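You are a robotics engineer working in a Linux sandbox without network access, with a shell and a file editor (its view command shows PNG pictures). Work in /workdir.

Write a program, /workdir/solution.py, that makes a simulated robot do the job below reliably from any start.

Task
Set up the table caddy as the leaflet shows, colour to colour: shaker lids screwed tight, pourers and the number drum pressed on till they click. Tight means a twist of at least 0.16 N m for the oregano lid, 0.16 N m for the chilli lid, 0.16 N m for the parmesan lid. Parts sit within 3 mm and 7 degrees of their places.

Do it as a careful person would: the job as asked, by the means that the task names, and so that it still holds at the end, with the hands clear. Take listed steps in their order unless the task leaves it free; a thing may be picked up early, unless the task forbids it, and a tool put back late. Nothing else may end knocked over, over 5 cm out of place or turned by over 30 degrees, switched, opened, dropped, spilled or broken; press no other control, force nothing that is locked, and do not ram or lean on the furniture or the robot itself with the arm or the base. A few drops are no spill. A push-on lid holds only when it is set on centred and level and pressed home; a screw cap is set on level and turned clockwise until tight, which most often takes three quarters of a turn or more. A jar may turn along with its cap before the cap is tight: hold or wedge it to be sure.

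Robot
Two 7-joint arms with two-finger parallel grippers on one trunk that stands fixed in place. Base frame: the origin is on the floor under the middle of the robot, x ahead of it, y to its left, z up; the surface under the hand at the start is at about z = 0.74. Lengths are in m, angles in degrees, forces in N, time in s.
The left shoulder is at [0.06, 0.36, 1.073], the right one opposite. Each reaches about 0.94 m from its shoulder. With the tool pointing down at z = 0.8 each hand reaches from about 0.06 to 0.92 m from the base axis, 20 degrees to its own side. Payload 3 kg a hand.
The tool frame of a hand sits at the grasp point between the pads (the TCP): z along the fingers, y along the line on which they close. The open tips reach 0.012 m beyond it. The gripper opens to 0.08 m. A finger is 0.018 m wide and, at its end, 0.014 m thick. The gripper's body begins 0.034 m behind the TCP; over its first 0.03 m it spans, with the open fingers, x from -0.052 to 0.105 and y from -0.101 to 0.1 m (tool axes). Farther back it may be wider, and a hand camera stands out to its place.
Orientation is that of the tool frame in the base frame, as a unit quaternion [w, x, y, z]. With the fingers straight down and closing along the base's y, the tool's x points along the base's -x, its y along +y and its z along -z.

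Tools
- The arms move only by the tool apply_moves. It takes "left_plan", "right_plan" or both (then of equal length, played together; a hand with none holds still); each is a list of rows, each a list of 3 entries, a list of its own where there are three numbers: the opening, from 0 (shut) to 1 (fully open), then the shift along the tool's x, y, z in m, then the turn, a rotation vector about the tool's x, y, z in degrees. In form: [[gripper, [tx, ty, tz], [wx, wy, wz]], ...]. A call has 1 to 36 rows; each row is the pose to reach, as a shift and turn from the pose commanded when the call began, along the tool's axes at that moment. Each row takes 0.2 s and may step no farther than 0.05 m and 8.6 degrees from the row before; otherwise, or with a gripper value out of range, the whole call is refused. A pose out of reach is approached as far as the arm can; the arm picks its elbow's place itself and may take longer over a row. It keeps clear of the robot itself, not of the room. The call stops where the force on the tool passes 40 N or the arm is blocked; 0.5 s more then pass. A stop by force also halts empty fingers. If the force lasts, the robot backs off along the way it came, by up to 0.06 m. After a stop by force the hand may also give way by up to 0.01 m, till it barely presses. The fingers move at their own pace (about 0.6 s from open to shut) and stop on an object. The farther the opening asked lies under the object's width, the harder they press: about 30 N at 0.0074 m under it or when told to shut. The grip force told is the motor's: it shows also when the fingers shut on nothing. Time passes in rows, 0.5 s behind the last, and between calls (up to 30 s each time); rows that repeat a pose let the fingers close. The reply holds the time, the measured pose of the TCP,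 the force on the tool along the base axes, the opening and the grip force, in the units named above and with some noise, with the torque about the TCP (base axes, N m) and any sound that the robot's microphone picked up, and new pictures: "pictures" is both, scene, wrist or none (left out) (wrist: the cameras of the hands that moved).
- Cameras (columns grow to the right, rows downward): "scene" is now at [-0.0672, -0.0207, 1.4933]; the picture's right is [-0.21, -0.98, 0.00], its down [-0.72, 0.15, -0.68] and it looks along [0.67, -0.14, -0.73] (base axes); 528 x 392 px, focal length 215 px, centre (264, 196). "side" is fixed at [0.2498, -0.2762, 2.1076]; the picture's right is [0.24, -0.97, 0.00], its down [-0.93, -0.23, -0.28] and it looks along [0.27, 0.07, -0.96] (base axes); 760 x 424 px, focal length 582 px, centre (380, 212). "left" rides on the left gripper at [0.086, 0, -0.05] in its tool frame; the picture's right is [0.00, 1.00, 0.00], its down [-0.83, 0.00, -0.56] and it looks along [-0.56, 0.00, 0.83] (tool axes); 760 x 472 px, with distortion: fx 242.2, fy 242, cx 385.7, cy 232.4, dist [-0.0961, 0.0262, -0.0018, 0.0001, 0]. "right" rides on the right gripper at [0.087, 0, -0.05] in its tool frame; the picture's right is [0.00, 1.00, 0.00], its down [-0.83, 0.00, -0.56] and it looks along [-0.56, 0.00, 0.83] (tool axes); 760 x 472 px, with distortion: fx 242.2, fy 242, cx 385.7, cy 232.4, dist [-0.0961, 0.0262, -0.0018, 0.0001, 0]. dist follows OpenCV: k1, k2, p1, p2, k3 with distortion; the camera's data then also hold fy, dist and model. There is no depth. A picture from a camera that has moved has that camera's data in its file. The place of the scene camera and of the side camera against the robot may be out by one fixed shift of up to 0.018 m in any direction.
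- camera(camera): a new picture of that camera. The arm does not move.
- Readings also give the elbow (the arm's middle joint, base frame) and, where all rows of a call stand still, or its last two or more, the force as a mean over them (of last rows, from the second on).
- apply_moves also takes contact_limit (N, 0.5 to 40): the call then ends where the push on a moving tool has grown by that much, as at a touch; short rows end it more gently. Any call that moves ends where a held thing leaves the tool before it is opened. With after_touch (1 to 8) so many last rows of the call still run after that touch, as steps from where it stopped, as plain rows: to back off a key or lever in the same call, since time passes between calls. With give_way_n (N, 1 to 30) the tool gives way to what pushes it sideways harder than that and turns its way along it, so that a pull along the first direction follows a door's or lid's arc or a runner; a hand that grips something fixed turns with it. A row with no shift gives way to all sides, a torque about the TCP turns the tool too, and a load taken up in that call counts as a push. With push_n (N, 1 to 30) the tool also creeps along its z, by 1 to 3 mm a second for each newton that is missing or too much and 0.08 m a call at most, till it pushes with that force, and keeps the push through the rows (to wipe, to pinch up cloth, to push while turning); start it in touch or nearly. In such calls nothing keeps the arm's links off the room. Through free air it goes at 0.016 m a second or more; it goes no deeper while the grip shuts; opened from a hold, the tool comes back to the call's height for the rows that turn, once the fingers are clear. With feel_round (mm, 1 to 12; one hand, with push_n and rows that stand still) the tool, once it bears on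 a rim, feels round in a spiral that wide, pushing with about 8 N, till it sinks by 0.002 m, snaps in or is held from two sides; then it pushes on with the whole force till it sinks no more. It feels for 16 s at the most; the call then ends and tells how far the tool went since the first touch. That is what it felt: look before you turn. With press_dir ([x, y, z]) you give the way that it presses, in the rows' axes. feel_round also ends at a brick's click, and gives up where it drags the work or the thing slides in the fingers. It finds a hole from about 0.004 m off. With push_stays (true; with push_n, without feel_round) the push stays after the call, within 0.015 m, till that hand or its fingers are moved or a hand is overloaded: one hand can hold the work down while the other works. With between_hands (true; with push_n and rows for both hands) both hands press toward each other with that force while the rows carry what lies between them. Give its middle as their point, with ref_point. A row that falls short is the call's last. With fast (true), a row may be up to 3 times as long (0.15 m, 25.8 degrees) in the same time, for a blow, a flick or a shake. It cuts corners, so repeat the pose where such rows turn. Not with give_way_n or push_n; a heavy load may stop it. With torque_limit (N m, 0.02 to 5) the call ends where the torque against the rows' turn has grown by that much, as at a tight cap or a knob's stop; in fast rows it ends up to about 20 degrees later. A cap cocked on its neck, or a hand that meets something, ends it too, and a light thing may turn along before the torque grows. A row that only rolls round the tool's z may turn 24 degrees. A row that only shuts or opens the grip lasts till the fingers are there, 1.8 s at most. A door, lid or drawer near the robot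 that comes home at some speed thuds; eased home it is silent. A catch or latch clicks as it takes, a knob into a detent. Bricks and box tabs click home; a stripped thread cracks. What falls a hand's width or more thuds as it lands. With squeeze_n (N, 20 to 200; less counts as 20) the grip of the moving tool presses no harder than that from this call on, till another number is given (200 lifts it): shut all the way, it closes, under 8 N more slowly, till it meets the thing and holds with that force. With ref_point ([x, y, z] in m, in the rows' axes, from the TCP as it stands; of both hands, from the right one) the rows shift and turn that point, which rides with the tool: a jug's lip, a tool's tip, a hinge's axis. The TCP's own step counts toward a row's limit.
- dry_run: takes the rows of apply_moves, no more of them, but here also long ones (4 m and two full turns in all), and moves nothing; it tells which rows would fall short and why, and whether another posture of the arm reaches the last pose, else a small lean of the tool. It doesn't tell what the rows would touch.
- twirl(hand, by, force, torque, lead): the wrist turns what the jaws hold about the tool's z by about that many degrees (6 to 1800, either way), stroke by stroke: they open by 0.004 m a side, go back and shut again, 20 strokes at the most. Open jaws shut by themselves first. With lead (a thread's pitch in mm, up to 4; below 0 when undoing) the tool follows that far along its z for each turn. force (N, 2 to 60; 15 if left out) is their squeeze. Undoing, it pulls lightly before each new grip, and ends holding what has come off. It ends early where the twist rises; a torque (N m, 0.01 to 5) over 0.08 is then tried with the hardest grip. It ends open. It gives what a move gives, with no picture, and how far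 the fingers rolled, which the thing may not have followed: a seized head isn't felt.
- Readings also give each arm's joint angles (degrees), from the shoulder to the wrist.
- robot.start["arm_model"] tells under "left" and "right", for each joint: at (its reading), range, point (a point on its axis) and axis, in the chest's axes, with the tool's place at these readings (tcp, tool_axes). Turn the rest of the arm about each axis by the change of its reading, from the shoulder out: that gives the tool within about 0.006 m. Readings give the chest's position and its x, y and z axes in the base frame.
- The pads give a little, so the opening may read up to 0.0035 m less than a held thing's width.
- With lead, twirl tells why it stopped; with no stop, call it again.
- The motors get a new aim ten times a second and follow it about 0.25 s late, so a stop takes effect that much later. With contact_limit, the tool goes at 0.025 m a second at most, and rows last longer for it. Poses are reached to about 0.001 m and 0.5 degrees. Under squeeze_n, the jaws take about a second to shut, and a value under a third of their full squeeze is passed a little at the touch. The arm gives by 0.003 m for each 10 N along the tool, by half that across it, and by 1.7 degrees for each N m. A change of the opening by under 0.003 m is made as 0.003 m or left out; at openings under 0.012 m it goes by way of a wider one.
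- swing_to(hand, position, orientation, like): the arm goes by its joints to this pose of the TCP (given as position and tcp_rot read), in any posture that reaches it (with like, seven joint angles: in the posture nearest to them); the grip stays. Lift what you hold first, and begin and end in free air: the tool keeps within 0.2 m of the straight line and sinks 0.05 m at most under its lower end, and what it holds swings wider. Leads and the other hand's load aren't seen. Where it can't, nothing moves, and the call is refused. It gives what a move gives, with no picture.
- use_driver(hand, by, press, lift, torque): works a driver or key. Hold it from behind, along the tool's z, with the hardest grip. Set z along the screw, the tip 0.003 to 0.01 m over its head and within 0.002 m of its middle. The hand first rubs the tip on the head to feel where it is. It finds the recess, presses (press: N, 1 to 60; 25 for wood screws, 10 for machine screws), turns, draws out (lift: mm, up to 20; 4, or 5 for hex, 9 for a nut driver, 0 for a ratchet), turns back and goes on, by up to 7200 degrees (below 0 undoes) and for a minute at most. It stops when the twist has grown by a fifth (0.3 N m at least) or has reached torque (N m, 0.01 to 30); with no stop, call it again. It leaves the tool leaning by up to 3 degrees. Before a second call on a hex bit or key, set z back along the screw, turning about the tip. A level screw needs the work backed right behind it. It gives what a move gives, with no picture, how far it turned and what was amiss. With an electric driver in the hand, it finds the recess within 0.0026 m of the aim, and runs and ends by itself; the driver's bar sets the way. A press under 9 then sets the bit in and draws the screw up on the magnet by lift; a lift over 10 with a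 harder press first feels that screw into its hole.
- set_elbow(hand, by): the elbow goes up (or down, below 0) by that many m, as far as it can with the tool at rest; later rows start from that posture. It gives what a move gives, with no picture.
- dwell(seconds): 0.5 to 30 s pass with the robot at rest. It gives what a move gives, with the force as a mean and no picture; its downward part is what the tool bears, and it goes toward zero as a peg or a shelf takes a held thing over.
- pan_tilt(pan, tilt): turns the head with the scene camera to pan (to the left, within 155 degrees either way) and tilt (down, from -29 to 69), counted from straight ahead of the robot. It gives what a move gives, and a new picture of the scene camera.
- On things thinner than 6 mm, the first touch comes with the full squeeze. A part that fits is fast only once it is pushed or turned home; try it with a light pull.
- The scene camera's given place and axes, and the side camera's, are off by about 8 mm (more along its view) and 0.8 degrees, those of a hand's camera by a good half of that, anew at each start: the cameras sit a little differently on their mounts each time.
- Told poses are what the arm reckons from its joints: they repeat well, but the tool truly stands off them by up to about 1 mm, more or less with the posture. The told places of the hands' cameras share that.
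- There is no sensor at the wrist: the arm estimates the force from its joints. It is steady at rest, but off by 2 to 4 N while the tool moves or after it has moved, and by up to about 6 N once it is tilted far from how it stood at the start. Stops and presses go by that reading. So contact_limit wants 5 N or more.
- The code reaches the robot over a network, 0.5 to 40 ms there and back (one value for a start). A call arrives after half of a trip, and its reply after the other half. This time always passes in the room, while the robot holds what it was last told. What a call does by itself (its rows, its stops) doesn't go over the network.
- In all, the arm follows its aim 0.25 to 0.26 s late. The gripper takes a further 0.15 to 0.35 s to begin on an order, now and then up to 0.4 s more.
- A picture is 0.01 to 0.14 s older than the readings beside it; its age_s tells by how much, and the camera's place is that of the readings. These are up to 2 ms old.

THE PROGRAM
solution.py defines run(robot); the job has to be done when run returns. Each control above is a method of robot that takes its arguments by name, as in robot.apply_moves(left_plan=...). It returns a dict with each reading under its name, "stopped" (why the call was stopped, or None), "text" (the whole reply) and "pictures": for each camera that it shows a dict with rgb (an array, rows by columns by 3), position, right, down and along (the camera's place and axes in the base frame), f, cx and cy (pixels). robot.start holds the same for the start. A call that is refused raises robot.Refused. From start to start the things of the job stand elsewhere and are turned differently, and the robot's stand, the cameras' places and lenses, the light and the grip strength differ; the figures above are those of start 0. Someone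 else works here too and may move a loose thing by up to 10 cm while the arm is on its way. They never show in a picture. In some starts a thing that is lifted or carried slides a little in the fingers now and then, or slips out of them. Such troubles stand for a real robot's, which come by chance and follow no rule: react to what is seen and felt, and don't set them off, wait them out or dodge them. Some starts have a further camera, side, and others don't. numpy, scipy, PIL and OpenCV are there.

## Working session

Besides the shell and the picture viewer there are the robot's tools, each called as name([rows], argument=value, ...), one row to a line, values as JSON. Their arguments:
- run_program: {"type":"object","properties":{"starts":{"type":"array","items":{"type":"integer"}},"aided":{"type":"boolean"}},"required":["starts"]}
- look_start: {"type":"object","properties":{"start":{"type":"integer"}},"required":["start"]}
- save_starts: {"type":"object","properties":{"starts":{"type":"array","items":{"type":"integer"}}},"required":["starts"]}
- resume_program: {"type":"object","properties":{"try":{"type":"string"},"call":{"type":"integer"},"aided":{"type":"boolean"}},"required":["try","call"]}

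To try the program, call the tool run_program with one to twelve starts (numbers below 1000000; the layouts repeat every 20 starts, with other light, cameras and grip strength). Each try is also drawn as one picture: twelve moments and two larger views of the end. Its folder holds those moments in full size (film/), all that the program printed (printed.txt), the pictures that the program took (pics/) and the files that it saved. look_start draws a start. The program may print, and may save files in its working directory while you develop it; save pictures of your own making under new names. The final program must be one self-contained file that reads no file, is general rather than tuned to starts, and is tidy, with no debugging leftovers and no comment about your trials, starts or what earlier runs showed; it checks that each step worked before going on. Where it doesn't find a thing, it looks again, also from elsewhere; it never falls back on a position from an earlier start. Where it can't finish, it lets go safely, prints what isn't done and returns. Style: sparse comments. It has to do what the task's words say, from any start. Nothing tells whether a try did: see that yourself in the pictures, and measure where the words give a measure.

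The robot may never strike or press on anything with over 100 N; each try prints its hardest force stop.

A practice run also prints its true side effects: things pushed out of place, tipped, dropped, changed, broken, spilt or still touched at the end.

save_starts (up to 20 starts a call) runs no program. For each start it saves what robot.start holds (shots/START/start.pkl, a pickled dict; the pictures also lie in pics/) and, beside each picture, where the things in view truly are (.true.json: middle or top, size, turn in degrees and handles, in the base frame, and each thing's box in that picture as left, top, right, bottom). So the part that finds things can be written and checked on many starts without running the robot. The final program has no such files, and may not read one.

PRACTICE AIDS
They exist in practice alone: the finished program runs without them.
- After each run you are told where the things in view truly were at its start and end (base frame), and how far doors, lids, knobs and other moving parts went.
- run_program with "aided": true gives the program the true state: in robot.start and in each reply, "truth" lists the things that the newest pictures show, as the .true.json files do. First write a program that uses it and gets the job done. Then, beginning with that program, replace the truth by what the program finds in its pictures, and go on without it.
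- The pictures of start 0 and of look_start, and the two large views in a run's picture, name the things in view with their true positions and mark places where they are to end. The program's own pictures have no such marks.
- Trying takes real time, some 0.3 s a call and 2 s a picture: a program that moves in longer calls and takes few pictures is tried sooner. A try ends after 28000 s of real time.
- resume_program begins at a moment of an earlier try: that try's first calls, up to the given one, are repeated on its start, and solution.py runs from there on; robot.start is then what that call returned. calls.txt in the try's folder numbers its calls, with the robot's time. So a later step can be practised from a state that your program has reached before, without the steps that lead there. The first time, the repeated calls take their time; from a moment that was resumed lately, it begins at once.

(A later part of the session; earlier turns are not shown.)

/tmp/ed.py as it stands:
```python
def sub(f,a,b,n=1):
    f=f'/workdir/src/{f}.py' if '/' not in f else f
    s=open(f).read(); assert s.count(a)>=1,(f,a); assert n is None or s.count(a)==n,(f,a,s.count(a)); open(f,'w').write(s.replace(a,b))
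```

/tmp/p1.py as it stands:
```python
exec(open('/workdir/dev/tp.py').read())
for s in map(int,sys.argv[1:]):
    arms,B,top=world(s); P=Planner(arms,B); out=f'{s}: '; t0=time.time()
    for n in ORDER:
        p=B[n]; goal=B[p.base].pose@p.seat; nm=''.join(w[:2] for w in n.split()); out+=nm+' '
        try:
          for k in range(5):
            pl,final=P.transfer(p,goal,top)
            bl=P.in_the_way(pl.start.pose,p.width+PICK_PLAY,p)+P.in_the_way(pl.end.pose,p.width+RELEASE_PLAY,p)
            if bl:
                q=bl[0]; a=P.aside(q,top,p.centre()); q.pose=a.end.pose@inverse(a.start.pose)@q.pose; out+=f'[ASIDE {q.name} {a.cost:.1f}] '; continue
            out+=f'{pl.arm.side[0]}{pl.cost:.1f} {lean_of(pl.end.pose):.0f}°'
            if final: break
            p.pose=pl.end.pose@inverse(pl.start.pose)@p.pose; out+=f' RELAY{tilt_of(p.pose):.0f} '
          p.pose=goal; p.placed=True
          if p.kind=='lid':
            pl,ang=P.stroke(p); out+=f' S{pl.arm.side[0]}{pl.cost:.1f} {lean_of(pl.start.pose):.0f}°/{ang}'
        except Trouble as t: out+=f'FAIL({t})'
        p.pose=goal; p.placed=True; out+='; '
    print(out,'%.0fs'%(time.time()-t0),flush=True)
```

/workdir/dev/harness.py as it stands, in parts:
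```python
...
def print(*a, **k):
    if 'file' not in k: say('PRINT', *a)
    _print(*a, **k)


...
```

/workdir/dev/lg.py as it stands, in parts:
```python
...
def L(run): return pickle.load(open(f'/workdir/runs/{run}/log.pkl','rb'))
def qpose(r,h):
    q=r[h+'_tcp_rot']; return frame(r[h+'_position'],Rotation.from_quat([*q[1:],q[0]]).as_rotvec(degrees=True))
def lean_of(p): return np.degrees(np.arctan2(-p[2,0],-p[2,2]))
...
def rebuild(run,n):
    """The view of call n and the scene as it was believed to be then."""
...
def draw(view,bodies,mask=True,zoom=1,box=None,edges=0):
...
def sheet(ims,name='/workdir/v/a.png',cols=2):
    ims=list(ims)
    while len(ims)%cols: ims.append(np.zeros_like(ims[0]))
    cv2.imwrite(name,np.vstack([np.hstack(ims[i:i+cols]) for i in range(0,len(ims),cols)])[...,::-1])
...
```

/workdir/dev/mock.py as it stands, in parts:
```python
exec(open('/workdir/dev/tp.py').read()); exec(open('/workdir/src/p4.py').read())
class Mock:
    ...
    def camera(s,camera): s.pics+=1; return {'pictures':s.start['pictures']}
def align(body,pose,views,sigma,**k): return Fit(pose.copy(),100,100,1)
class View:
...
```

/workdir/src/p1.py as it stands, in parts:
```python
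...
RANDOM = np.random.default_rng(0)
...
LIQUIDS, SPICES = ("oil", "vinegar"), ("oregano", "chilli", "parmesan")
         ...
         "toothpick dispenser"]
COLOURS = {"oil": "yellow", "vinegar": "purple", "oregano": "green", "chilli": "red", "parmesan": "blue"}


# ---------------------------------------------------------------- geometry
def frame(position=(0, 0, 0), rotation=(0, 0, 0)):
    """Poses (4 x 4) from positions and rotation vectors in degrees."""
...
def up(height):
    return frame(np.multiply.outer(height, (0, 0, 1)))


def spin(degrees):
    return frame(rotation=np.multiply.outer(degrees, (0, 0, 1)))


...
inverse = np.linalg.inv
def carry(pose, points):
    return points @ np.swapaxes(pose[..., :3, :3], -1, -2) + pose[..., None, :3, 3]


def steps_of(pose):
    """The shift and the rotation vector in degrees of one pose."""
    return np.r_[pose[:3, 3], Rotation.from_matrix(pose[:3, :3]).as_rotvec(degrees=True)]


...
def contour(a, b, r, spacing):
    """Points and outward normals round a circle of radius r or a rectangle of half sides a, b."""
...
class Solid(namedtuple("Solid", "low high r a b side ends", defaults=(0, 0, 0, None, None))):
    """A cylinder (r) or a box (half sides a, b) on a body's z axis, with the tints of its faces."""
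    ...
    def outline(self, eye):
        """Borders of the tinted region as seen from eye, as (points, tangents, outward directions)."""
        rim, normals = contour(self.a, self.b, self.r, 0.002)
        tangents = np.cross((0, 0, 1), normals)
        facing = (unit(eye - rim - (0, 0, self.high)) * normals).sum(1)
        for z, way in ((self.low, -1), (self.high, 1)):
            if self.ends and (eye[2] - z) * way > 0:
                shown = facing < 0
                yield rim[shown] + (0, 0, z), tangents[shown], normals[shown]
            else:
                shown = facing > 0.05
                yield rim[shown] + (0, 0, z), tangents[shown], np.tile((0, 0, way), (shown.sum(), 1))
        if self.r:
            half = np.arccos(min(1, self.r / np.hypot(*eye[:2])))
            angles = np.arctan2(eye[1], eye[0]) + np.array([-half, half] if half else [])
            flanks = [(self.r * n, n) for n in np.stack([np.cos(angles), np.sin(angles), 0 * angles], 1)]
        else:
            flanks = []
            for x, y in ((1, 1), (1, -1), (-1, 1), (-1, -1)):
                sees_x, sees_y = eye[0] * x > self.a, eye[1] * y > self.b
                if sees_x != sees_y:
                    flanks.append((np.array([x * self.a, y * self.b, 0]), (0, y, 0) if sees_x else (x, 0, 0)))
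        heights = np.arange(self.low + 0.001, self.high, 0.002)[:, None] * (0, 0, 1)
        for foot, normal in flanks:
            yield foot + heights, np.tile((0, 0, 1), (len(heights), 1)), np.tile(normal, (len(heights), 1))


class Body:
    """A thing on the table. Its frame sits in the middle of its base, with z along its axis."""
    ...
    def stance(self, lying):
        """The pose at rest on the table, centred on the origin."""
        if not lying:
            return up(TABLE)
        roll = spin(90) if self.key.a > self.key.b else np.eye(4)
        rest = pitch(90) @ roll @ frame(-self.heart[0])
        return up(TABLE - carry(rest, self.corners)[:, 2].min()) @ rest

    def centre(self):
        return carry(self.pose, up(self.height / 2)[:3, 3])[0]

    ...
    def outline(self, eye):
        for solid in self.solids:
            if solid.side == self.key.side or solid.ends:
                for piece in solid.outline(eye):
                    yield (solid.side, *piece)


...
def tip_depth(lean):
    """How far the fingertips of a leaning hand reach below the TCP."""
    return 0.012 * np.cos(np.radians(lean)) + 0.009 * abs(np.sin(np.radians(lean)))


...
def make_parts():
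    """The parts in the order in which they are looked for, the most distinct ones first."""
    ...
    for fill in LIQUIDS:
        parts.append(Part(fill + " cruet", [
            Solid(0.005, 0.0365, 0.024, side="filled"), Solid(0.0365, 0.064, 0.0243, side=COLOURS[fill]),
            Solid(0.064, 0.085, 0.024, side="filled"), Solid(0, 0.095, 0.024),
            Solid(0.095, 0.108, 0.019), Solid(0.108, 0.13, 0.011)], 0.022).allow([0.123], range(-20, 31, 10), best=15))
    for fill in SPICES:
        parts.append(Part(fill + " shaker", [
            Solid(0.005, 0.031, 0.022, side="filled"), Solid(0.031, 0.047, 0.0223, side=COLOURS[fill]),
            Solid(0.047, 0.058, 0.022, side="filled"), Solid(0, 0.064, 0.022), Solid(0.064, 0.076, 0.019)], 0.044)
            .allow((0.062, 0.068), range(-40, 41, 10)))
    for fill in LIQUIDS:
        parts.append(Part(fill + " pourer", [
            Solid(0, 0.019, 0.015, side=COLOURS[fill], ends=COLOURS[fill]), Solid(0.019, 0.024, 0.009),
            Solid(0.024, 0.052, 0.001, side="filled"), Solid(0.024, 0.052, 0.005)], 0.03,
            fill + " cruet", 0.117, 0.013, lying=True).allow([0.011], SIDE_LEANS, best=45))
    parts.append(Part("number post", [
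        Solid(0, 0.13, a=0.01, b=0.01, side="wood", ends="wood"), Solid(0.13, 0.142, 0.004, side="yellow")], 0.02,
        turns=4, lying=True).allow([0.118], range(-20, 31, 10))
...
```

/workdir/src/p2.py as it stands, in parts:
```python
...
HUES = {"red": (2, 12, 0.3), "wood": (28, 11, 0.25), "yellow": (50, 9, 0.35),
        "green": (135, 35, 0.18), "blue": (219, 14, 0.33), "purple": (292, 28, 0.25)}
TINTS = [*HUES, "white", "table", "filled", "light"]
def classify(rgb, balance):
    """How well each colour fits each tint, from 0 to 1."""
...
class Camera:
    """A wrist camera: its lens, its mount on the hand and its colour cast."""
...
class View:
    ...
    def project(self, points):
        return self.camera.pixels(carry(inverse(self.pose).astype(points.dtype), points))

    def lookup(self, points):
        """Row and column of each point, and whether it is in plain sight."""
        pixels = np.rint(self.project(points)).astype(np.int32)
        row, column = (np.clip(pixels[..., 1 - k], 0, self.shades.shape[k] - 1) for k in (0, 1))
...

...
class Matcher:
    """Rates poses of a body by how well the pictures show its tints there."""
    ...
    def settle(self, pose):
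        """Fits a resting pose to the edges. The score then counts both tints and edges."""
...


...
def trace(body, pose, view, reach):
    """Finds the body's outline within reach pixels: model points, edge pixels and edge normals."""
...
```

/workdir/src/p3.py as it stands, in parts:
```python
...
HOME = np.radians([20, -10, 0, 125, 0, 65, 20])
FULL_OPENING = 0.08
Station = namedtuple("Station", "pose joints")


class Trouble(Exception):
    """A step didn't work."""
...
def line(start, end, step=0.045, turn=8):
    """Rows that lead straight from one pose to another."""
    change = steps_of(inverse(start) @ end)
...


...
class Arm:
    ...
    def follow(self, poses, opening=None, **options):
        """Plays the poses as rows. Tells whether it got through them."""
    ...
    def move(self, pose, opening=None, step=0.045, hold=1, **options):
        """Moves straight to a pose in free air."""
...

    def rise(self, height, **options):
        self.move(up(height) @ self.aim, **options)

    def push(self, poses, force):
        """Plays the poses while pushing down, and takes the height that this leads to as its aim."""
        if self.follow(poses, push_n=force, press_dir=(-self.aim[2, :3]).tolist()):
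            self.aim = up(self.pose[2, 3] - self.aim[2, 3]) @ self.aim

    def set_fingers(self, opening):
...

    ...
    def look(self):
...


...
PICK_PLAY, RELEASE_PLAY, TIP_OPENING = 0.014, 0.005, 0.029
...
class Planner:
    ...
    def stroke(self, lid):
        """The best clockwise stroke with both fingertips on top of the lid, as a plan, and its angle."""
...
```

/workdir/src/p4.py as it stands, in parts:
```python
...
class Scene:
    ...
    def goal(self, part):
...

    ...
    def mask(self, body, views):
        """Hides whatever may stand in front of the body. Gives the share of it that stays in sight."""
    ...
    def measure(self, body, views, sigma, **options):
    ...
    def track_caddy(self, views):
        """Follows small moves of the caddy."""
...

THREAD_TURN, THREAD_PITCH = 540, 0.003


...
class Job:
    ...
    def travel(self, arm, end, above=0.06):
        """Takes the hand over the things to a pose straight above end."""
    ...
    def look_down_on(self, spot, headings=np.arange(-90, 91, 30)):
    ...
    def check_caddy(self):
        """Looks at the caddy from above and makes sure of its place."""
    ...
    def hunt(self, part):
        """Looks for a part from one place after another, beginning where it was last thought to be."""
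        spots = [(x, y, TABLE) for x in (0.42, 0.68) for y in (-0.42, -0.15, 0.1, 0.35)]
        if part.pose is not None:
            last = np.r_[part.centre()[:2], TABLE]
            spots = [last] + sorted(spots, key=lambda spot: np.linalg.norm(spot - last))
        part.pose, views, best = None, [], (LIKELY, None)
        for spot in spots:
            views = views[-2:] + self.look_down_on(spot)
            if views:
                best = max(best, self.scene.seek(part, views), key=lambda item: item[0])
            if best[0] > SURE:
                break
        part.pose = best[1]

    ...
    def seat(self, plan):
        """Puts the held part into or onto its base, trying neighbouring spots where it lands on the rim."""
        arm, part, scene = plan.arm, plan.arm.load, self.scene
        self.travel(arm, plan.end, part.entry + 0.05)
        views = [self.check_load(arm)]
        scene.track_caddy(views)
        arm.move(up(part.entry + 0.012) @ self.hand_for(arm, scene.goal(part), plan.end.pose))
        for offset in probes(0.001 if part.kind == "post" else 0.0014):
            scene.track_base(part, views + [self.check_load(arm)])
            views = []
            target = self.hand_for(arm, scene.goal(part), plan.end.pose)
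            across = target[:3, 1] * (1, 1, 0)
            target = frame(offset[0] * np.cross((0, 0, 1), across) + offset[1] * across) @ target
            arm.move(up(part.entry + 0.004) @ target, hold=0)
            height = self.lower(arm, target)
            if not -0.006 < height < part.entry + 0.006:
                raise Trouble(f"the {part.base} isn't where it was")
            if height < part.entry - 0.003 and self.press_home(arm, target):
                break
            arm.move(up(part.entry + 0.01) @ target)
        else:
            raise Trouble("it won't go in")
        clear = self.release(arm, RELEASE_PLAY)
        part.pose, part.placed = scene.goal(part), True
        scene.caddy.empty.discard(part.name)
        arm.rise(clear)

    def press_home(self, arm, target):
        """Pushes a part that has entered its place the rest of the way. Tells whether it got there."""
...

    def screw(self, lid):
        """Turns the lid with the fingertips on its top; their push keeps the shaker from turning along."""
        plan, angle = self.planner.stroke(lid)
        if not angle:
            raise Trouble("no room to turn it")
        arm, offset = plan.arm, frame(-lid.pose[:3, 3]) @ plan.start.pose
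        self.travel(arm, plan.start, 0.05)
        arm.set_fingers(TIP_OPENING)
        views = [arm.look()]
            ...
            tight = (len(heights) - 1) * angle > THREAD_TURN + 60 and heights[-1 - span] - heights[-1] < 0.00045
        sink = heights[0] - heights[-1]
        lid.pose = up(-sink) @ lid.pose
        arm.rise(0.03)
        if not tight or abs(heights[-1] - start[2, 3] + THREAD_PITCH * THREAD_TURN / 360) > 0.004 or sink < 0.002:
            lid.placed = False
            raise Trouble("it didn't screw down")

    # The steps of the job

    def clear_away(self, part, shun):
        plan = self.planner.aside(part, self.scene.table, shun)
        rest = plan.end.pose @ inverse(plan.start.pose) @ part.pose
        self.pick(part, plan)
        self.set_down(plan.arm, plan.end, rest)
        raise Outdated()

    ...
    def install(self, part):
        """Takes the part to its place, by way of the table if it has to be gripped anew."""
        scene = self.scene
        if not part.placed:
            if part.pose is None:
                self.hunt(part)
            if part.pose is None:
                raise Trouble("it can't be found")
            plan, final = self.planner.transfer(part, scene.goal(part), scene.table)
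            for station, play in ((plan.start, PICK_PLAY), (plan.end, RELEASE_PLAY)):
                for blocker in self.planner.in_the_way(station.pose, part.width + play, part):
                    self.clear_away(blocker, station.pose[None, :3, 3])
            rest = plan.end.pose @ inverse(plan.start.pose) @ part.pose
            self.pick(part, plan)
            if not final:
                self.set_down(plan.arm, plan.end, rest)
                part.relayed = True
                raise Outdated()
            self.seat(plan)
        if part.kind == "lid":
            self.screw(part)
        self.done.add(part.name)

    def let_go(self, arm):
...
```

View /workdir/v/a.png

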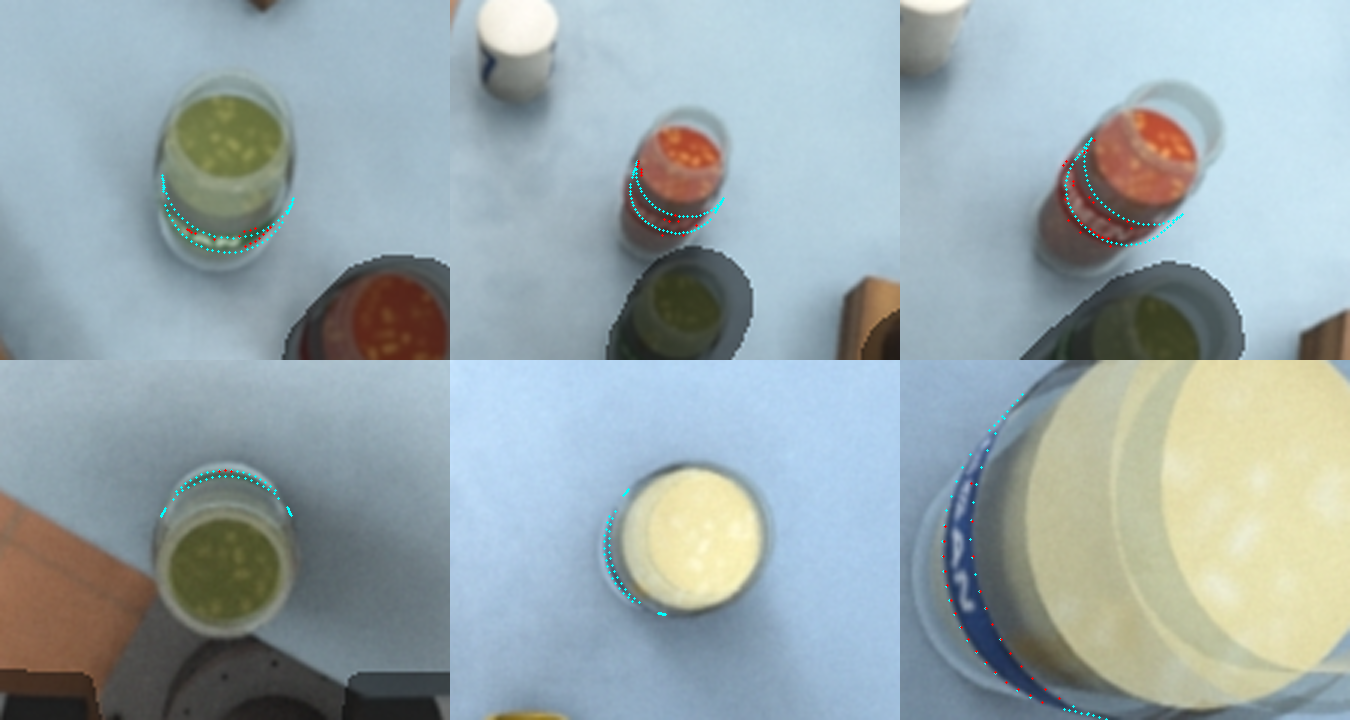

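```bash
cd /workdir && cat > /tmp/t6.py <<'EOF'
exec(open('/workdir/dev/lg.py').read())
import collections
cases=[]
for run in sorted(x for x in os.listdir('/workdir/runs') if x[:3] in('015','017')):
    for k in L(run)['looks']:
        if k['balance'] is None: continue
        eye=(k['hand']@k['mount'])[:3,3]; need=[]
        for s in SPICES:
            name=s+' shaker'; t=k['truth'].get(name)
            if not t or k['load']==name or s+' lid' in k['placed'] or t.get('n',0)!=k['n']: continue
            d=np.array(t['centre'])+(0,0,.02)-eye; dist=np.linalg.norm(d)
            if dist<.3: need.append((name,dist,np.degrees(np.arccos(-d[2]/dist))))
        if need:
            v,sc,_=rebuild(run,k['n']); v.camera.palette=None
            for name,dist,ang in need:
                b=sc.bodies[name]; t=k['truth'][name]; old=b.pose
                b.pose=frame(np.array(t['centre'])-(0,0,.038))
                if sc.mask(b,[v])>.8:
                    import copy
                    w=copy.copy(v); w.clear=v.clear.copy()
                    cases.append((run,k['n'],name,dist,ang,b.placed,b.pose.copy(),w,old))
                b.pose=old
print(len(cases))
col=collections.defaultdict(list)
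for run,n,name,dist,ang,placed,pose,v,old in cases:
    pts=carry(pose,np.vstack([contour(0,0,r,.003)[0] for r in(.005,.01,.016)])+(0,0,.057))
    r,c,ok=v.lookup(pts)
    if ok.sum()<10: continue
    e=(v.rgb[r[ok],c[ok]]*v.camera.balance+4).astype(np.float32)
    hsv=cv2.cvtColor(e[None],cv2.COLOR_RGB2HSV)[0]
    col[name,'steep' if ang<35 else 'flat'].append(np.c_[(hsv[:,0]+30)%360-30,hsv[:,1]*100,hsv[:,2]])
for k,v in sorted(col.items()): print(k,len(v),np.percentile(np.vstack(v),[5,25,50,75,95],axis=0).T.round(0).tolist())
pickle.dump([(c[:7],dict(rgb=c[7].rgb,hand=c[7].hand,clear=c[7].clear,cam=c[7].camera.__dict__,opening=c[7].opening),c[8]) for c in cases],open('/tmp/shakers.pkl','wb'))
EOF
time python3 /tmp/t6.py; ls -la /tmp/shakers.pkl
```

```text
453
('chilli shaker', 'flat') 107 [[6.0, 10.0, 12.0, 15.0, 21.0], [19.0, 30.0, 38.0, 48.0, 67.0], [105.0, 132.0, 149.0, 165.0, 187.0]]
('chilli shaker', 'steep') 17 [[5.0, 10.0, 12.0, 15.0, 20.0], [26.0, 37.0, 54.0, 66.0, 70.0], [124.0, 148.0, 163.0, 177.0, 195.0]]
('oregano shaker', 'flat') 168 [[67.0, 74.0, 78.0, 86.0, 116.0], [8.0, 14.0, 20.0, 25.0, 38.0], [86.0, 106.0, 121.0, 132.0, 149.0]]
('oregano shaker', 'steep') 33 [[64.0, 69.0, 71.0, 85.0, 112.0], [10.0, 16.0, 36.0, 40.0, 42.0], [90.0, 103.0, 114.0, 128.0, 148.0]]
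('parmesan shaker', 'flat') 97 [[46.0, 50.0, 52.0, 54.0, 61.0], [14.0, 20.0, 22.0, 25.0, 30.0], [118.0, 152.0, 185.0, 206.0, 233.0]]
('parmesan shaker', 'steep') 28 [[45.0, 47.0, 49.0, 53.0, 58.0], [17.0, 22.0, 26.0, 29.0, 33.0], [144.0, 191.0, 212.0, 233.0, 257.0]]
-rw-r--r-- 1 agent agent 535293972 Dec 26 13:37 /tmp/shakers.pkl
real	1m6.315s
user	1m0.142s
sys	0m5.522s
```

```bash
cd /workdir && cp -r src /tmp/src_017 && cat > /tmp/e1.py <<'EOF'
exec(open('/tmp/ed.py').read())
sub('p1','''COLOURS = {"oil": "yellow", "vinegar": "purple", "oregano": "green", "chilli": "red", "parmesan": "blue"}
''','''COLOURS = {"oil": "yellow", "vinegar": "purple", "oregano": "green", "chilli": "red", "parmesan": "blue"}
FILLINGS = {"oregano": "olive", "chilli": "rust", "parmesan": "cream"}
''')
sub('p1','''            else:
                shown = facing > 0.05
                yield rim[shown] + (0, 0, z), tangents[shown], np.tile((0, 0, way), (shown.sum(), 1))
        if self.r:''','''            elif self.side:
                shown = facing > 0.05
                yield rim[shown] + (0, 0, z), tangents[shown], np.tile((0, 0, way), (shown.sum(), 1))
        if not self.side:
            return
        if self.r:''')
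sub('p1','yield (solid.side, *piece)','yield (solid.side or solid.ends, *piece)')
sub('p1','''            Solid(0.047, 0.058, 0.022, side="filled"), Solid(0, 0.064, 0.022), Solid(0.064, 0.076, 0.019)], 0.044)
''','''            Solid(0.047, 0.058, 0.022, side="filled"), Solid(0.057, 0.057, 0.0195, ends=FILLINGS[fill]),
            Solid(0, 0.064, 0.022), Solid(0.064, 0.076, 0.019)], 0.044)
''')
sub('p2','''"purple": (292, 28, 0.25)}''','''"purple": (292, 28, 0.25),
        "olive": (80, 22, 0.04), "rust": (11, 11, 0.12), "cream": (51, 11, 0.06)}''')
EOF
python3 /tmp/e1.py && cat > /tmp/t7.py <<'EOF'
exec(open('/workdir/dev/lg.py').read())
def load_cases():
    out=[]
    for c,d,old in pickle.load(open('/tmp/shakers.pkl','rb')):
        cam=Camera.__new__(Camera); cam.__dict__.update(d['cam'])
        v=View.__new__(View); v.camera=cam; v.rgb=d['rgb']; v.hand=d['hand']; v.clear=d['clear']; v.opening=d['opening']
        v.shades=v.clear
        out.append((*c,v,old))
    return out
if __name__=='__main__':
    cases=load_cases(); parts=make_parts()
    from scipy.optimize import least_squares
    for spice in SPICES:
        E=[]
        for run,n,name,dist,ang,placed,pose,v,old in cases:
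            if not name.startswith(spice) or placed or dist>.25: continue
            b=Body(name,[Solid(.057,.057,.0195,ends=FILLINGS[spice])])
            pts,pix,ac,tot=trace(b,pose,v,5)
            if len(pts)>15: E.append((pose,v,pts,pix,ac))
        def res(x): return np.concatenate([((v.project(carry(pose,pts*(x[0]/19.5,x[0]/19.5,x[1]/57)))-pix)*ac).sum(1) for pose,v,pts,pix,ac in E])
        r=least_squares(res,[19.5,57],loss='cauchy',f_scale=.7); print(spice,len(E),r.x,np.percentile(abs(r.fun),[50,75,90]))
EOF
python3 /tmp/t7.py
```

```text
oregano 97 [19.326 56.948] [0.557 1.245 2.053]
chilli 51 [19.549 56.748] [0.689 1.379 2.233]
parmesan 58 [19.4   56.853] [0.742 1.315 1.999]
```

```bash
cd /workdir && sed -i 's/Solid(0.057, 0.057, 0.0195, ends/Solid(0.057, 0.057, 0.0194, ends/' src/p1.py && cat > /tmp/t8.py <<'EOF'
__name__='x'
exec(open('/tmp/t7.py').read())
import collections
cases=load_cases(); pal={}
cube=np.stack(np.meshgrid(*[np.arange(64)*4+1.5]*3,indexing='ij'),-1).reshape(-1,3)
R=collections.defaultdict(list); rng=np.random.default_rng(1)
for run,n,name,dist,ang,placed,pose,v,old in cases:
    key=tuple(v.camera.balance)
    if key not in pal: pal[key]=(255*classify(cube,v.camera.balance)).astype(np.uint8)
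    v.camera.palette=pal[key]
    coarse=(cv2.GaussianBlur(v.rgb,(3,3),0.7)>>2).astype(np.int32); v.shades=coarse[...,0]<<12|coarse[...,1]<<6|coarse[...,2]
    start=frame(np.r_[rng.normal(0,.0015,2),0])@pose
    for mode in('label','disc'):
        b=make_parts()[name] if False else None
        b=globals().setdefault('P'+mode,None) or make_parts(); globals()['P'+mode]=b; b=b[name]
        if mode=='label': b.solids=[s for s in b.solids if not s.ends]
        if placed:
            fit=align(b,start,[v],(.002,.002,0,0,0,0),reaches=(4,2)); s,p=fit.share,fit.pose
        else: s,p=Matcher(b,[v],b.stance(False)).settle(start)
        R[name.split()[0],placed,'steep' if ang<30 else 'flat',mode].append((s,np.linalg.norm((p-pose)[:2,3])*1e3))
for k,v in sorted(R.items()):
    v=np.array(v); print(k,len(v),'score',np.percentile(v[:,0],[0,10,50]).round(2),'err',np.percentile(v[:,1],[50,90,100]).round(1))
EOF
time python3 /tmp/t8.py
```

```text
('chilli', False, 'flat', 'disc') 80 score [0.36 0.64 0.74] err [1.  2.2 6.6]
('chilli', False, 'flat', 'label') 80 score [0.23 0.54 0.71] err [1.  2.4 4.6]
('chilli', False, 'steep', 'disc') 3 score [0.52 0.52 0.53] err [1.7 1.8 1.8]
('chilli', False, 'steep', 'label') 3 score [0.38 0.38 0.4 ] err [1.3 2.  2.2]
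('chilli', True, 'flat', 'disc') 40 score [0.19 0.42 0.64] err [0.9 2.1 3.8]
('chilli', True, 'flat', 'label') 40 score [0.18 0.29 0.63] err [0.8 2.3 3.8]
('chilli', True, 'steep', 'disc') 1 score [0.57 0.57 0.57] err [1.3 1.3 1.3]
('chilli', True, 'steep', 'label') 1 score [0.43 0.43 0.43] err [1.5 1.5 1.5]
('oregano', False, 'flat', 'disc') 142 score [0.23 0.54 0.76] err [0.8 3.1 5.6]
('oregano', False, 'flat', 'label') 142 score [0.19 0.44 0.75] err [0.8 3.2 6.5]
('oregano', False, 'steep', 'disc') 11 score [0.23 0.34 0.45] err [1.1 3.5 3.6]
('oregano', False, 'steep', 'label') 11 score [0.14 0.16 0.29] err [1.4 1.9 2.6]
('oregano', True, 'flat', 'disc') 39 score [0.08 0.22 0.49] err [0.9 1.9 3.1]
('oregano', True, 'flat', 'label') 39 score [0.07 0.19 0.51] err [0.9 2.4 3.2]
('oregano', True, 'steep', 'disc') 11 score [0.02 0.05 0.25] err [1.4 3.3 3.5]
('oregano', True, 'steep', 'label') 11 score [0.   0.   0.04] err [2.  3.4 3.5]
('parmesan', False, 'flat', 'disc') 76 score [0.27 0.67 0.82] err [1.  2.8 5.6]
('parmesan', False, 'flat', 'label') 76 score [0.26 0.57 0.8 ] err [1.  3.5 5.4]
('parmesan', False, 'steep', 'disc') 11 score [0.17 0.18 0.53] err [1.2 1.6 2.7]
('parmesan', False, 'steep', 'label') 11 score [0.14 0.16 0.27] err [1.4 2.5 2.6]
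('parmesan', True, 'flat', 'disc') 37 score [0.06 0.18 0.68] err [0.8 1.8 4.5]
('parmesan', True, 'flat', 'label') 37 score [0.05 0.12 0.57] err [1.  2.3 4.5]
('parmesan', True, 'steep', 'disc') 2 score [0.1  0.14 0.28] err [1.9 3.1 3.4]
('parmesan', True, 'steep', 'label') 2 score [0.08 0.1  0.16] err [2.4 3.8 4.1]
real	0m6.651s
user	0m5.811s
sys	0m0.837s
```

```bash
cd /workdir && cat > /tmp/t9.py <<'EOF'
__name__='x'
exec(open('/tmp/t7.py').read())
cases=load_cases(); pal={}
cube=np.stack(np.meshgrid(*[np.arange(64)*4+1.5]*3,indexing='ij'),-1).reshape(-1,3)
P=make_parts(); out=[]
for run,n,name,dist,ang,placed,pose,v,old in cases:
    key=tuple(v.camera.balance)
    if key not in pal: pal[key]=(255*classify(cube,v.camera.balance)).astype(np.uint8)
    v.camera.palette=pal[key]
    coarse=(cv2.GaussianBlur(v.rgb,(3,3),0.7)>>2).astype(np.int32); v.shades=coarse[...,0]<<12|coarse[...,1]<<6|coarse[...,2]
    if placed: continue
    b=P[name]; m=Matcher(b,[v],b.stance(False)); s,p=m.settle(pose)
    out.append((s,run,n,name,dist,ang,p,v,m.rate(p[None])[0]))
out.sort(key=lambda x:x[0]); ims=[]
for s,run,n,name,dist,ang,p,v,rate in out[:12]:
    b=P[name]; b.pose=p; print(f'{s:.2f}',run,n,name,f'{dist:.2f} {ang:.0f} rate {rate:.2f}')
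    u=v.project(b.centre()[None])[0].astype(int)
    x0=np.clip(u[0]-60,0,640); y0=np.clip(u[1]-50,0,372)
    ims.append(draw(v,[b],True,3,(x0,y0,x0+120,y0+100),edges=3))
sheet(ims,cols=4)
EOF
python3 /tmp/t9.py
```

```text
0.16 017_start2 30 parmesan shaker 0.19 25 rate 0.46
0.17 015_start2 30 parmesan shaker 0.20 25 rate 0.42
0.20 017_start9 11 oregano shaker 0.30 45 rate 0.56
0.21 017_start2 24 parmesan shaker 0.27 40 rate 0.52
0.21 015_start9 11 oregano shaker 0.30 45 rate 0.58
0.21 015_start2 24 parmesan shaker 0.27 40 rate 0.55
0.24 015_start4 24 oregano shaker 0.24 29 rate 0.53
0.25 017_start4 24 oregano shaker 0.24 29 rate 0.50
0.26 017_start4 26 oregano shaker 0.28 41 rate 0.66
0.27 015_start4 26 oregano shaker 0.28 41 rate 0.62
0.27 015_start2 30 oregano shaker 0.29 52 rate 0.67
0.28 017_start2 30 oregano shaker 0.29 53 rate 0.68
```

View /workdir/v/a.png

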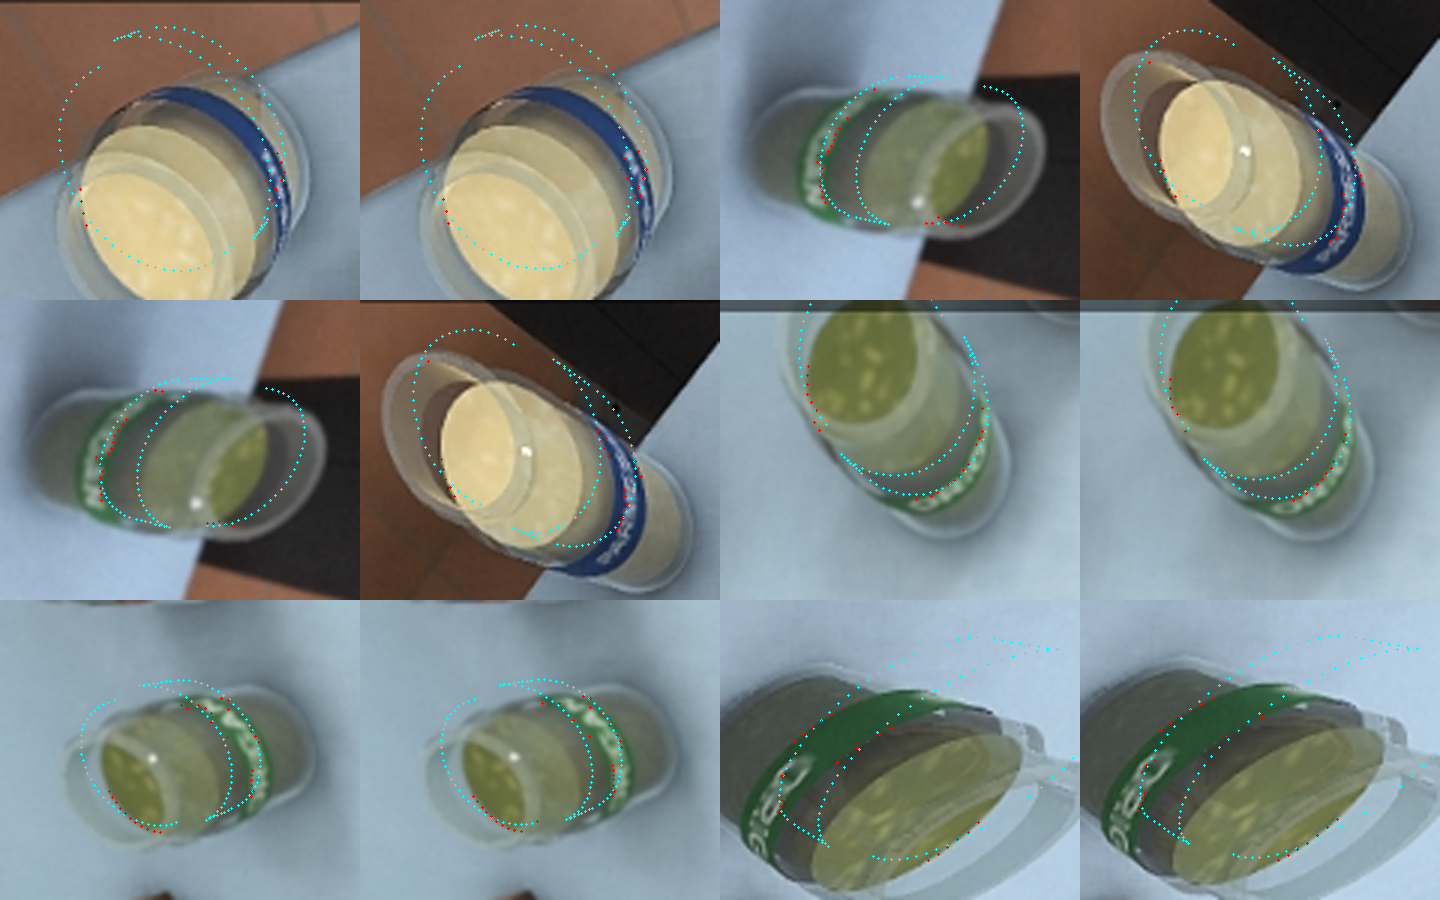

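```bash
cd /workdir && sed -i 's/^    key=tuple(v.camera.balance)/    if n<=30: continue\n    key=tuple(v.camera.balance)/' /tmp/t8.py /tmp/t9.py && python3 /tmp/t8.py | grep disc; python3 /tmp/t9.py; cat > /tmp/t10.py <<'EOF'
exec(open('/workdir/dev/lg.py').read())
for run in sorted(x for x in os.listdir('/workdir/runs') if x[:3] in('017',)):
    log=L(run)['log']; last=-9; s=''
    for n,name,kw,r in log:
        if kw.get('push_n')==30 and (kw.get('left_plan') or kw.get('right_plan'))[0][0]>0:
            h='left' if 'left_plan' in kw else 'right'; p=qpose(r,h)
            if n-last>8: s+=f' | lean {lean_of(p):.0f} first {(p[2,3]-(.74+.008+.069+.016+tip_depth(lean_of(p))))*1e3:.1f}'
            last=n
    print(run,s)
EOF
python3 /tmp/t10.py
```

```text
('chilli', False, 'flat', 'disc') 74 score [0.52 0.66 0.74] err [0.9 1.9 3.1]
('chilli', False, 'steep', 'disc') 3 score [0.53 0.53 0.53] err [1.7 1.8 1.8]
('chilli', True, 'flat', 'disc') 40 score [0.04 0.42 0.64] err [0.9 1.8 3.8]
('chilli', True, 'steep', 'disc') 1 score [0.56 0.56 0.56] err [1.3 1.3 1.3]
('oregano', False, 'flat', 'disc') 122 score [0.27 0.6  0.77] err [0.7 1.9 3.7]
('oregano', False, 'steep', 'disc') 7 score [0.36 0.41 0.47] err [1.  1.8 2.4]
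('oregano', True, 'flat', 'disc') 39 score [0.11 0.25 0.49] err [0.9 2.  4.1]
('oregano', True, 'steep', 'disc') 11 score [0.07 0.09 0.25] err [1.2 2.3 3.2]
('parmesan', False, 'flat', 'disc') 65 score [0.46 0.69 0.81] err [0.9 1.5 2.9]
('parmesan', False, 'steep', 'disc') 7 score [0.47 0.49 0.57] err [0.7 1.4 1.6]
('parmesan', True, 'flat', 'disc') 37 score [0.05 0.34 0.67] err [0.8 1.5 4.8]
('parmesan', True, 'steep', 'disc') 2 score [0.41 0.41 0.43] err [0.5 0.6 0.6]
0.36 017_start8 244 oregano shaker 0.21 14 rate 0.56
0.44 017_start4 89 oregano shaker 0.24 24 rate 0.57
0.45 017_start2 38 oregano shaker 0.23 20 rate 0.59
0.45 015_start9 137 oregano shaker 0.30 28 rate 0.62
0.46 015_start0 78 oregano shaker 0.25 32 rate 0.70
0.47 015_start9 73 parmesan shaker 0.15 18 rate 0.54
0.47 015_start17 210 parmesan shaker 0.10 86 rate 0.74
0.48 017_start0 70 oregano shaker 0.25 32 rate 0.67
0.51 017_start8 248 oregano shaker 0.28 41 rate 0.71
0.51 017_start9 79 parmesan shaker 0.21 12 rate 0.61
0.51 015_start17 191 chilli shaker 0.10 86 rate 0.67
0.51 017_start4 156 oregano shaker 0.28 36 rate 0.73
017_start0  | lean -40 first -0.2 | lean 30 first 0.1 | lean -41 first -0.1
017_start11  | lean 19 first 0.3 | lean 19 first 0.5 | lean 29 first 0.2
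017_start2  | lean 29 first 0.9 | lean 30 first 0.0 | lean 29 first 0.8
017_start4  | lean 29 first 0.1 | lean 30 first -0.3 | lean -29 first -0.1
017_start8  | lean -40 first -0.6 | lean -40 first -0.5 | lean -41 first -0.3
017_start9  | lean 39 first -0.4 | lean 31 first -0.3 | lean 10 first -0.5
```

View /workdir/v/a.png

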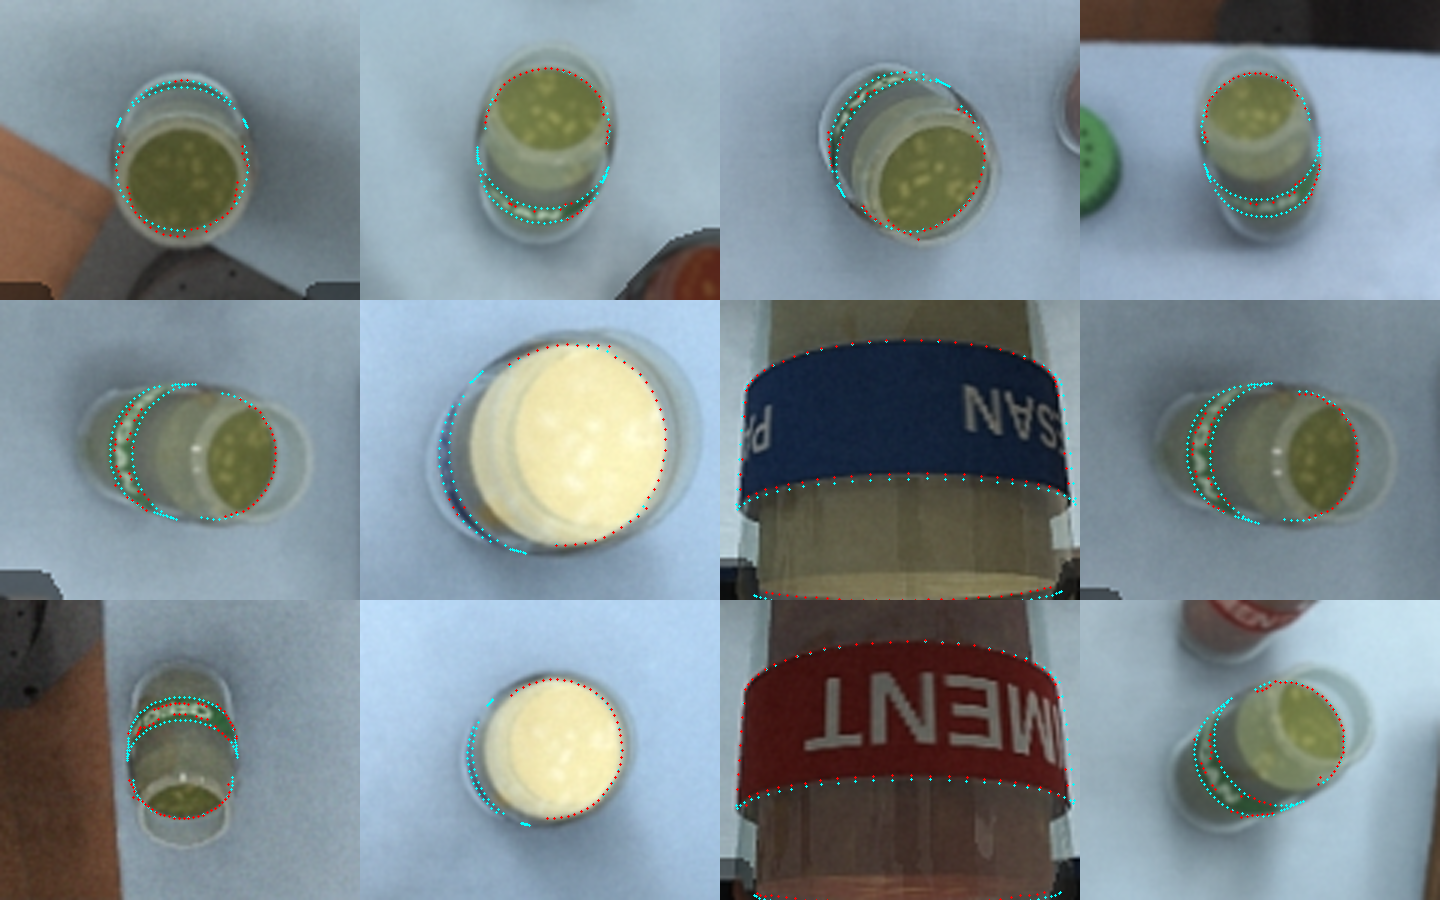

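```bash
cd /workdir && cat > /tmp/e2.py <<'EOF'
exec(open('/tmp/ed.py').read())
sub('p3','''FULL_OPENING = 0.08
''','''FULL_OPENING = 0.08
GIVE = 0.00048  # how far the arm yields to each newton of a push
''')
sub('p3','''        self.move(up(height) @ self.aim, **options)

    def push(self, poses, force):
        """Plays the poses while pushing down, and takes the height that this leads to as its aim."""
        if self.follow(poses, push_n=force, press_dir=(-self.aim[2, :3]).tolist()):
            self.aim = up(self.pose[2, 3] - self.aim[2, 3]) @ self.aim
''','''        self.move(up(height + max(0, self.pose[2, 3] - self.aim[2, 3])) @ self.aim, **options)

    def push(self, poses, force):
        """Plays the poses while pushing down, which leaves the aim under the hand."""
        if self.follow(poses, push_n=force, press_dir=(-self.aim[2, :3]).tolist()):
            self.aim = up(self.pose[2, 3] - GIVE * self.force[2] - self.aim[2, 3]) @ self.aim

    def rub(self, start, end, force):
        """Presses the fingertips on at start, takes them to end and lifts them off. Gives the pose they got to."""
        above, near, end = up(0.012) @ start, up(0.003) @ start, up(0.003) @ end
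        self.follow(line(self.aim, above, turn=24) + [above, above, near], fast=True)
        self.push([self.aim] * 6 + line(self.aim, end, 0.002) + [end], force)
        reached = self.pose
        self.follow(line(self.aim, reached, 0.004))  # slackens the arm, so that it can't spring sideways
        self.rise(0.014)
        return reached
''')
s=open('/workdir/src/p4.py').read()
a=s.index('    def screw(self, lid):'); b=s.index('    # The steps of the job')
s=s[:a]+'''    def reach_lid(self, lid):
        """Takes a hand over the lid. Gives it, the end of its stroke as seen from the lid, and the stroke's angle."""
        plan, angle = self.planner.stroke(lid)
        if not angle:
            raise Trouble("no room to turn it")
        self.travel(plan.arm, plan.start, 0.05)
        plan.arm.set_fingers(TIP_OPENING)
        return plan.arm, frame(-lid.pose[:3, 3]) @ plan.end.pose, angle

    def screw(self, lid):
        """Turns the lid with the fingertips on its top; their push keeps the shaker from turning along."""
        arm, offset, widest = self.reach_lid(lid)
        views = [arm.look()]
        self.scene.track_caddy(views)
        fit = self.scene.measure(lid, views, (0.002, 0.002, 0, 0, 0, 0))
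        if fit.traced > 40 and fit.share < 0.1:
            lid.placed = False
            raise Trouble("it has come off")
        axis = frame((fit.pose if fit.share > 0.35 else lid.pose)[:3, 3])
        end, turns, depths, stalled = axis @ offset, [0], [0], False
        arm.move(up(0.012) @ axis @ spin(widest) @ offset, hold=0)
        while not stalled and len(turns) < 3 * THREAD_TURN / min(widest, LAST_STROKE):
            start = axis @ spin(widest if turns[-1] + widest < THREAD_TURN + 20 else min(widest, LAST_STROKE)) @ offset
            reached = arm.rub(start, end, 30)
            turns.append(turns[-1] + np.linalg.norm(steps_of(inverse(start) @ reached)[3:]))
            depths.append(end[2, 3] - reached[2, 3])
            stalled = turns[-1] > THREAD_TURN + 80 and depths[-1] - np.interp(turns[-1] - 120, turns, depths) < 0.00045
        arm.rise(0.03)
        if not stalled or abs(max(depths) - THREAD_DEPTH) > 0.0018:
            raise Trouble("it didn't screw down")

    def straighten(self, lid):
        """Makes sure that the shaker stands upright; one that leans is drawn back by its lid."""
        for _ in range(4):
            views = self.check_caddy()
            lid.pose = up(-THREAD_DEPTH) @ self.scene.goal(lid)
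            fit = self.scene.measure(lid, views, (0.006, 0.006, 0, 0, 0, 0), reaches=(10, 6, 3, 2))
            if fit.share < 0.35 or np.linalg.norm((fit.pose - lid.pose)[:2, 3]) < 0.004:
                return
            arm, offset, angle = self.reach_lid(lid)
            start, end = (frame(pose[:3, 3] + (0, 0, 0.005)) @ spin(angle) @ offset for pose in (fit.pose, lid.pose))
            arm.move(up(0.012) @ start, hold=0)
            arm.rub(start, end, 12)
            arm.rise(0.03)
        raise Trouble("the shaker stands askew")

'''+s[b:]
open('/workdir/src/p4.py','w').write(s)
sub('p4','THREAD_TURN, THREAD_PITCH = 540, 0.003\n','THREAD_TURN, THREAD_DEPTH, LAST_STROKE = 540, 0.0045, 45\n')
sub('p4','''            self.screw(part)
''','''            self.screw(part)
            self.straighten(part)
''')
sub('p4','if height < part.entry - 0.003 and self.press_home(arm, target):','if height < 0.75 * part.entry and self.press_home(arm, target):')
sub('p4','''            views = views[-2:] + self.look_down_on(spot)
''','''            views = views[-2:] + self.look_down_on(spot + RANDOM.uniform(-0.03, 0.03, 3) * (1, 1, 0))
''')
EOF
python3 /tmp/e2.py; cat dev/mock.py | head -90
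```

```text
exec(open('/workdir/dev/tp.py').read()); exec(open('/workdir/src/p4.py').read())
class Mock:
    class Refused(Exception): pass
    def __init__(s,st):
        s.start=st; s.t=0; s.calls=0; s.pics=0; s.a={h:Arm(Fake(st),h) for h in('left','right')}; s.worst=(1,None); s.job=None
    def reply(s,stop=None,text=''):
        s.calls+=1; r={'stopped':stop,'text':text,'time_s':s.t}
        for h,a in s.a.items():
            x,y,z,w=Rotation.from_matrix(a.pose[:3,:3]).as_quat()
            r.update({h+'_position':a.pose[:3,3].tolist(),h+'_tcp_rot':[w,x,y,z],h+'_joint angles':np.degrees(a.joints),h+'_gripper_width':a.width,h+'_contact_force':[0,0,0]})
        return r
    def apply_moves(s,left_plan=None,right_plan=None,**o):
        h='left' if left_plan else 'right'; a=s.a[h]; rows=left_plan or right_plan; p0=a.pose; prev=np.eye(4); assert len(rows)<=36; k=3 if o.get('fast') else 1; text='heard: click' if 'push_n' in o else ''
        me=next(x for x in s.job.arms if x.side==h)
        for g,t,w in rows:
            assert 0<=g<=1
            f=frame(t,w); d=steps_of(inverse(prev)@f); assert np.linalg.norm(d[:3])<=.05*k and np.linalg.norm(d[3:])<=8.6*k,d; prev=f
            a.pose=p0@f; q,ok=a.chain.solve(a.pose[None],a.joints[None]); a.joints=q[0]; s.t+=max(.2,np.linalg.norm(d[:3])/.025*('contact_limit' in o))
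            if not ok[0]: print('  unreachable row',s.cur.name,np.degrees(q[0]).round())
            w=max(g*.08,s.cur.width if g==0 else 0)
            if abs(w-a.width)>.001: s.t+=.8
            a.width=w
            if s.cur:
                gap=s.job.planner.gaps(carry(a.pose[None],hand_points(a.width)),[s.cur,me.load])
                for b,v in gap.items():
                    if v[0]<s.worst[0] and b.name!=s.cur.base: s.worst=(float(v[0].round(4)),s.cur.name,b.name)
        s.t+=.5
        if 'push_n' in o and rows[-1][0]>0:
            ang=np.linalg.norm(rows[-1][2])
            if ang<1: s.z0=a.pose[2,3]-.003; s.turn=0
            s.turn+=ang; a.pose[2,3]=s.z0-min(s.turn,540)/360*.003
        return s.reply(text=text)
    def swing_to(s,hand,position,orientation,like):
        a=s.a[hand]; w,x,y,z=orientation; a.pose=frame(position,Rotation.from_quat([x,y,z,w]).as_rotvec(degrees=True)); a.joints=np.radians(like); s.t+=2; return s.reply()
    def camera(s,camera): s.pics+=1; return {'pictures':s.start['pictures']}
def align(body,pose,views,sigma,**k): return Fit(pose.copy(),100,100,1)
class View:
    def hide(s,b): pass
    def __init__(s,camera,picture,position,opening): s.hand=M.a['left' if picture is M.start['pictures']['left'] else 'right'].pose.copy(); s.pose=s.hand@camera.mount
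Scene.mask=lambda *a: None; Scene.confirm=lambda *a: True; Scene.confirm_around=lambda *a: None
def survey(j):
    arms,B,top=world(S); j.scene.table=top
    for k,b in j.scene.bodies.items(): b.pose=B[k].pose
    j.arms[1].swing(j.arms[1].rest)
Job.survey=survey
def lower(j,arm,target): arm.move(target); return 0
Job.lower=lower
oldc=Job.make_room
def make_room(j):
    M.cur=j.scene.caddy; M.cur.width=RIM_WIDTH; before=M.cur.pose.copy(); oldc(j)
    if not np.allclose(before,M.cur.pose): print('  caddy moved',steps_of(M.cur.pose)-steps_of(before))
Job.make_room=make_room
old=Job.pick
def pick(j,p,pl): M.cur=p; M.picks+=1; old(j,p,pl)
Job.pick=pick
if __name__=='__main__':
  for S in map(int,sys.argv[1:]):
    M=Mock(pickle.load(open(f'/workdir/shots/{S}/start.pkl','rb'))); M.cur=None; M.picks=0; t0=time.time()
    j=M.job=Job(M); j.run(); j.finish(); print(S,'missing',[n for n in ORDER if n not in j.done],f'{M.t:.0f}s calls {M.calls} pics {M.pics} picks {M.picks} worst',M.worst,f'cpu {time.time()-t0:.0f}',flush=True)
```

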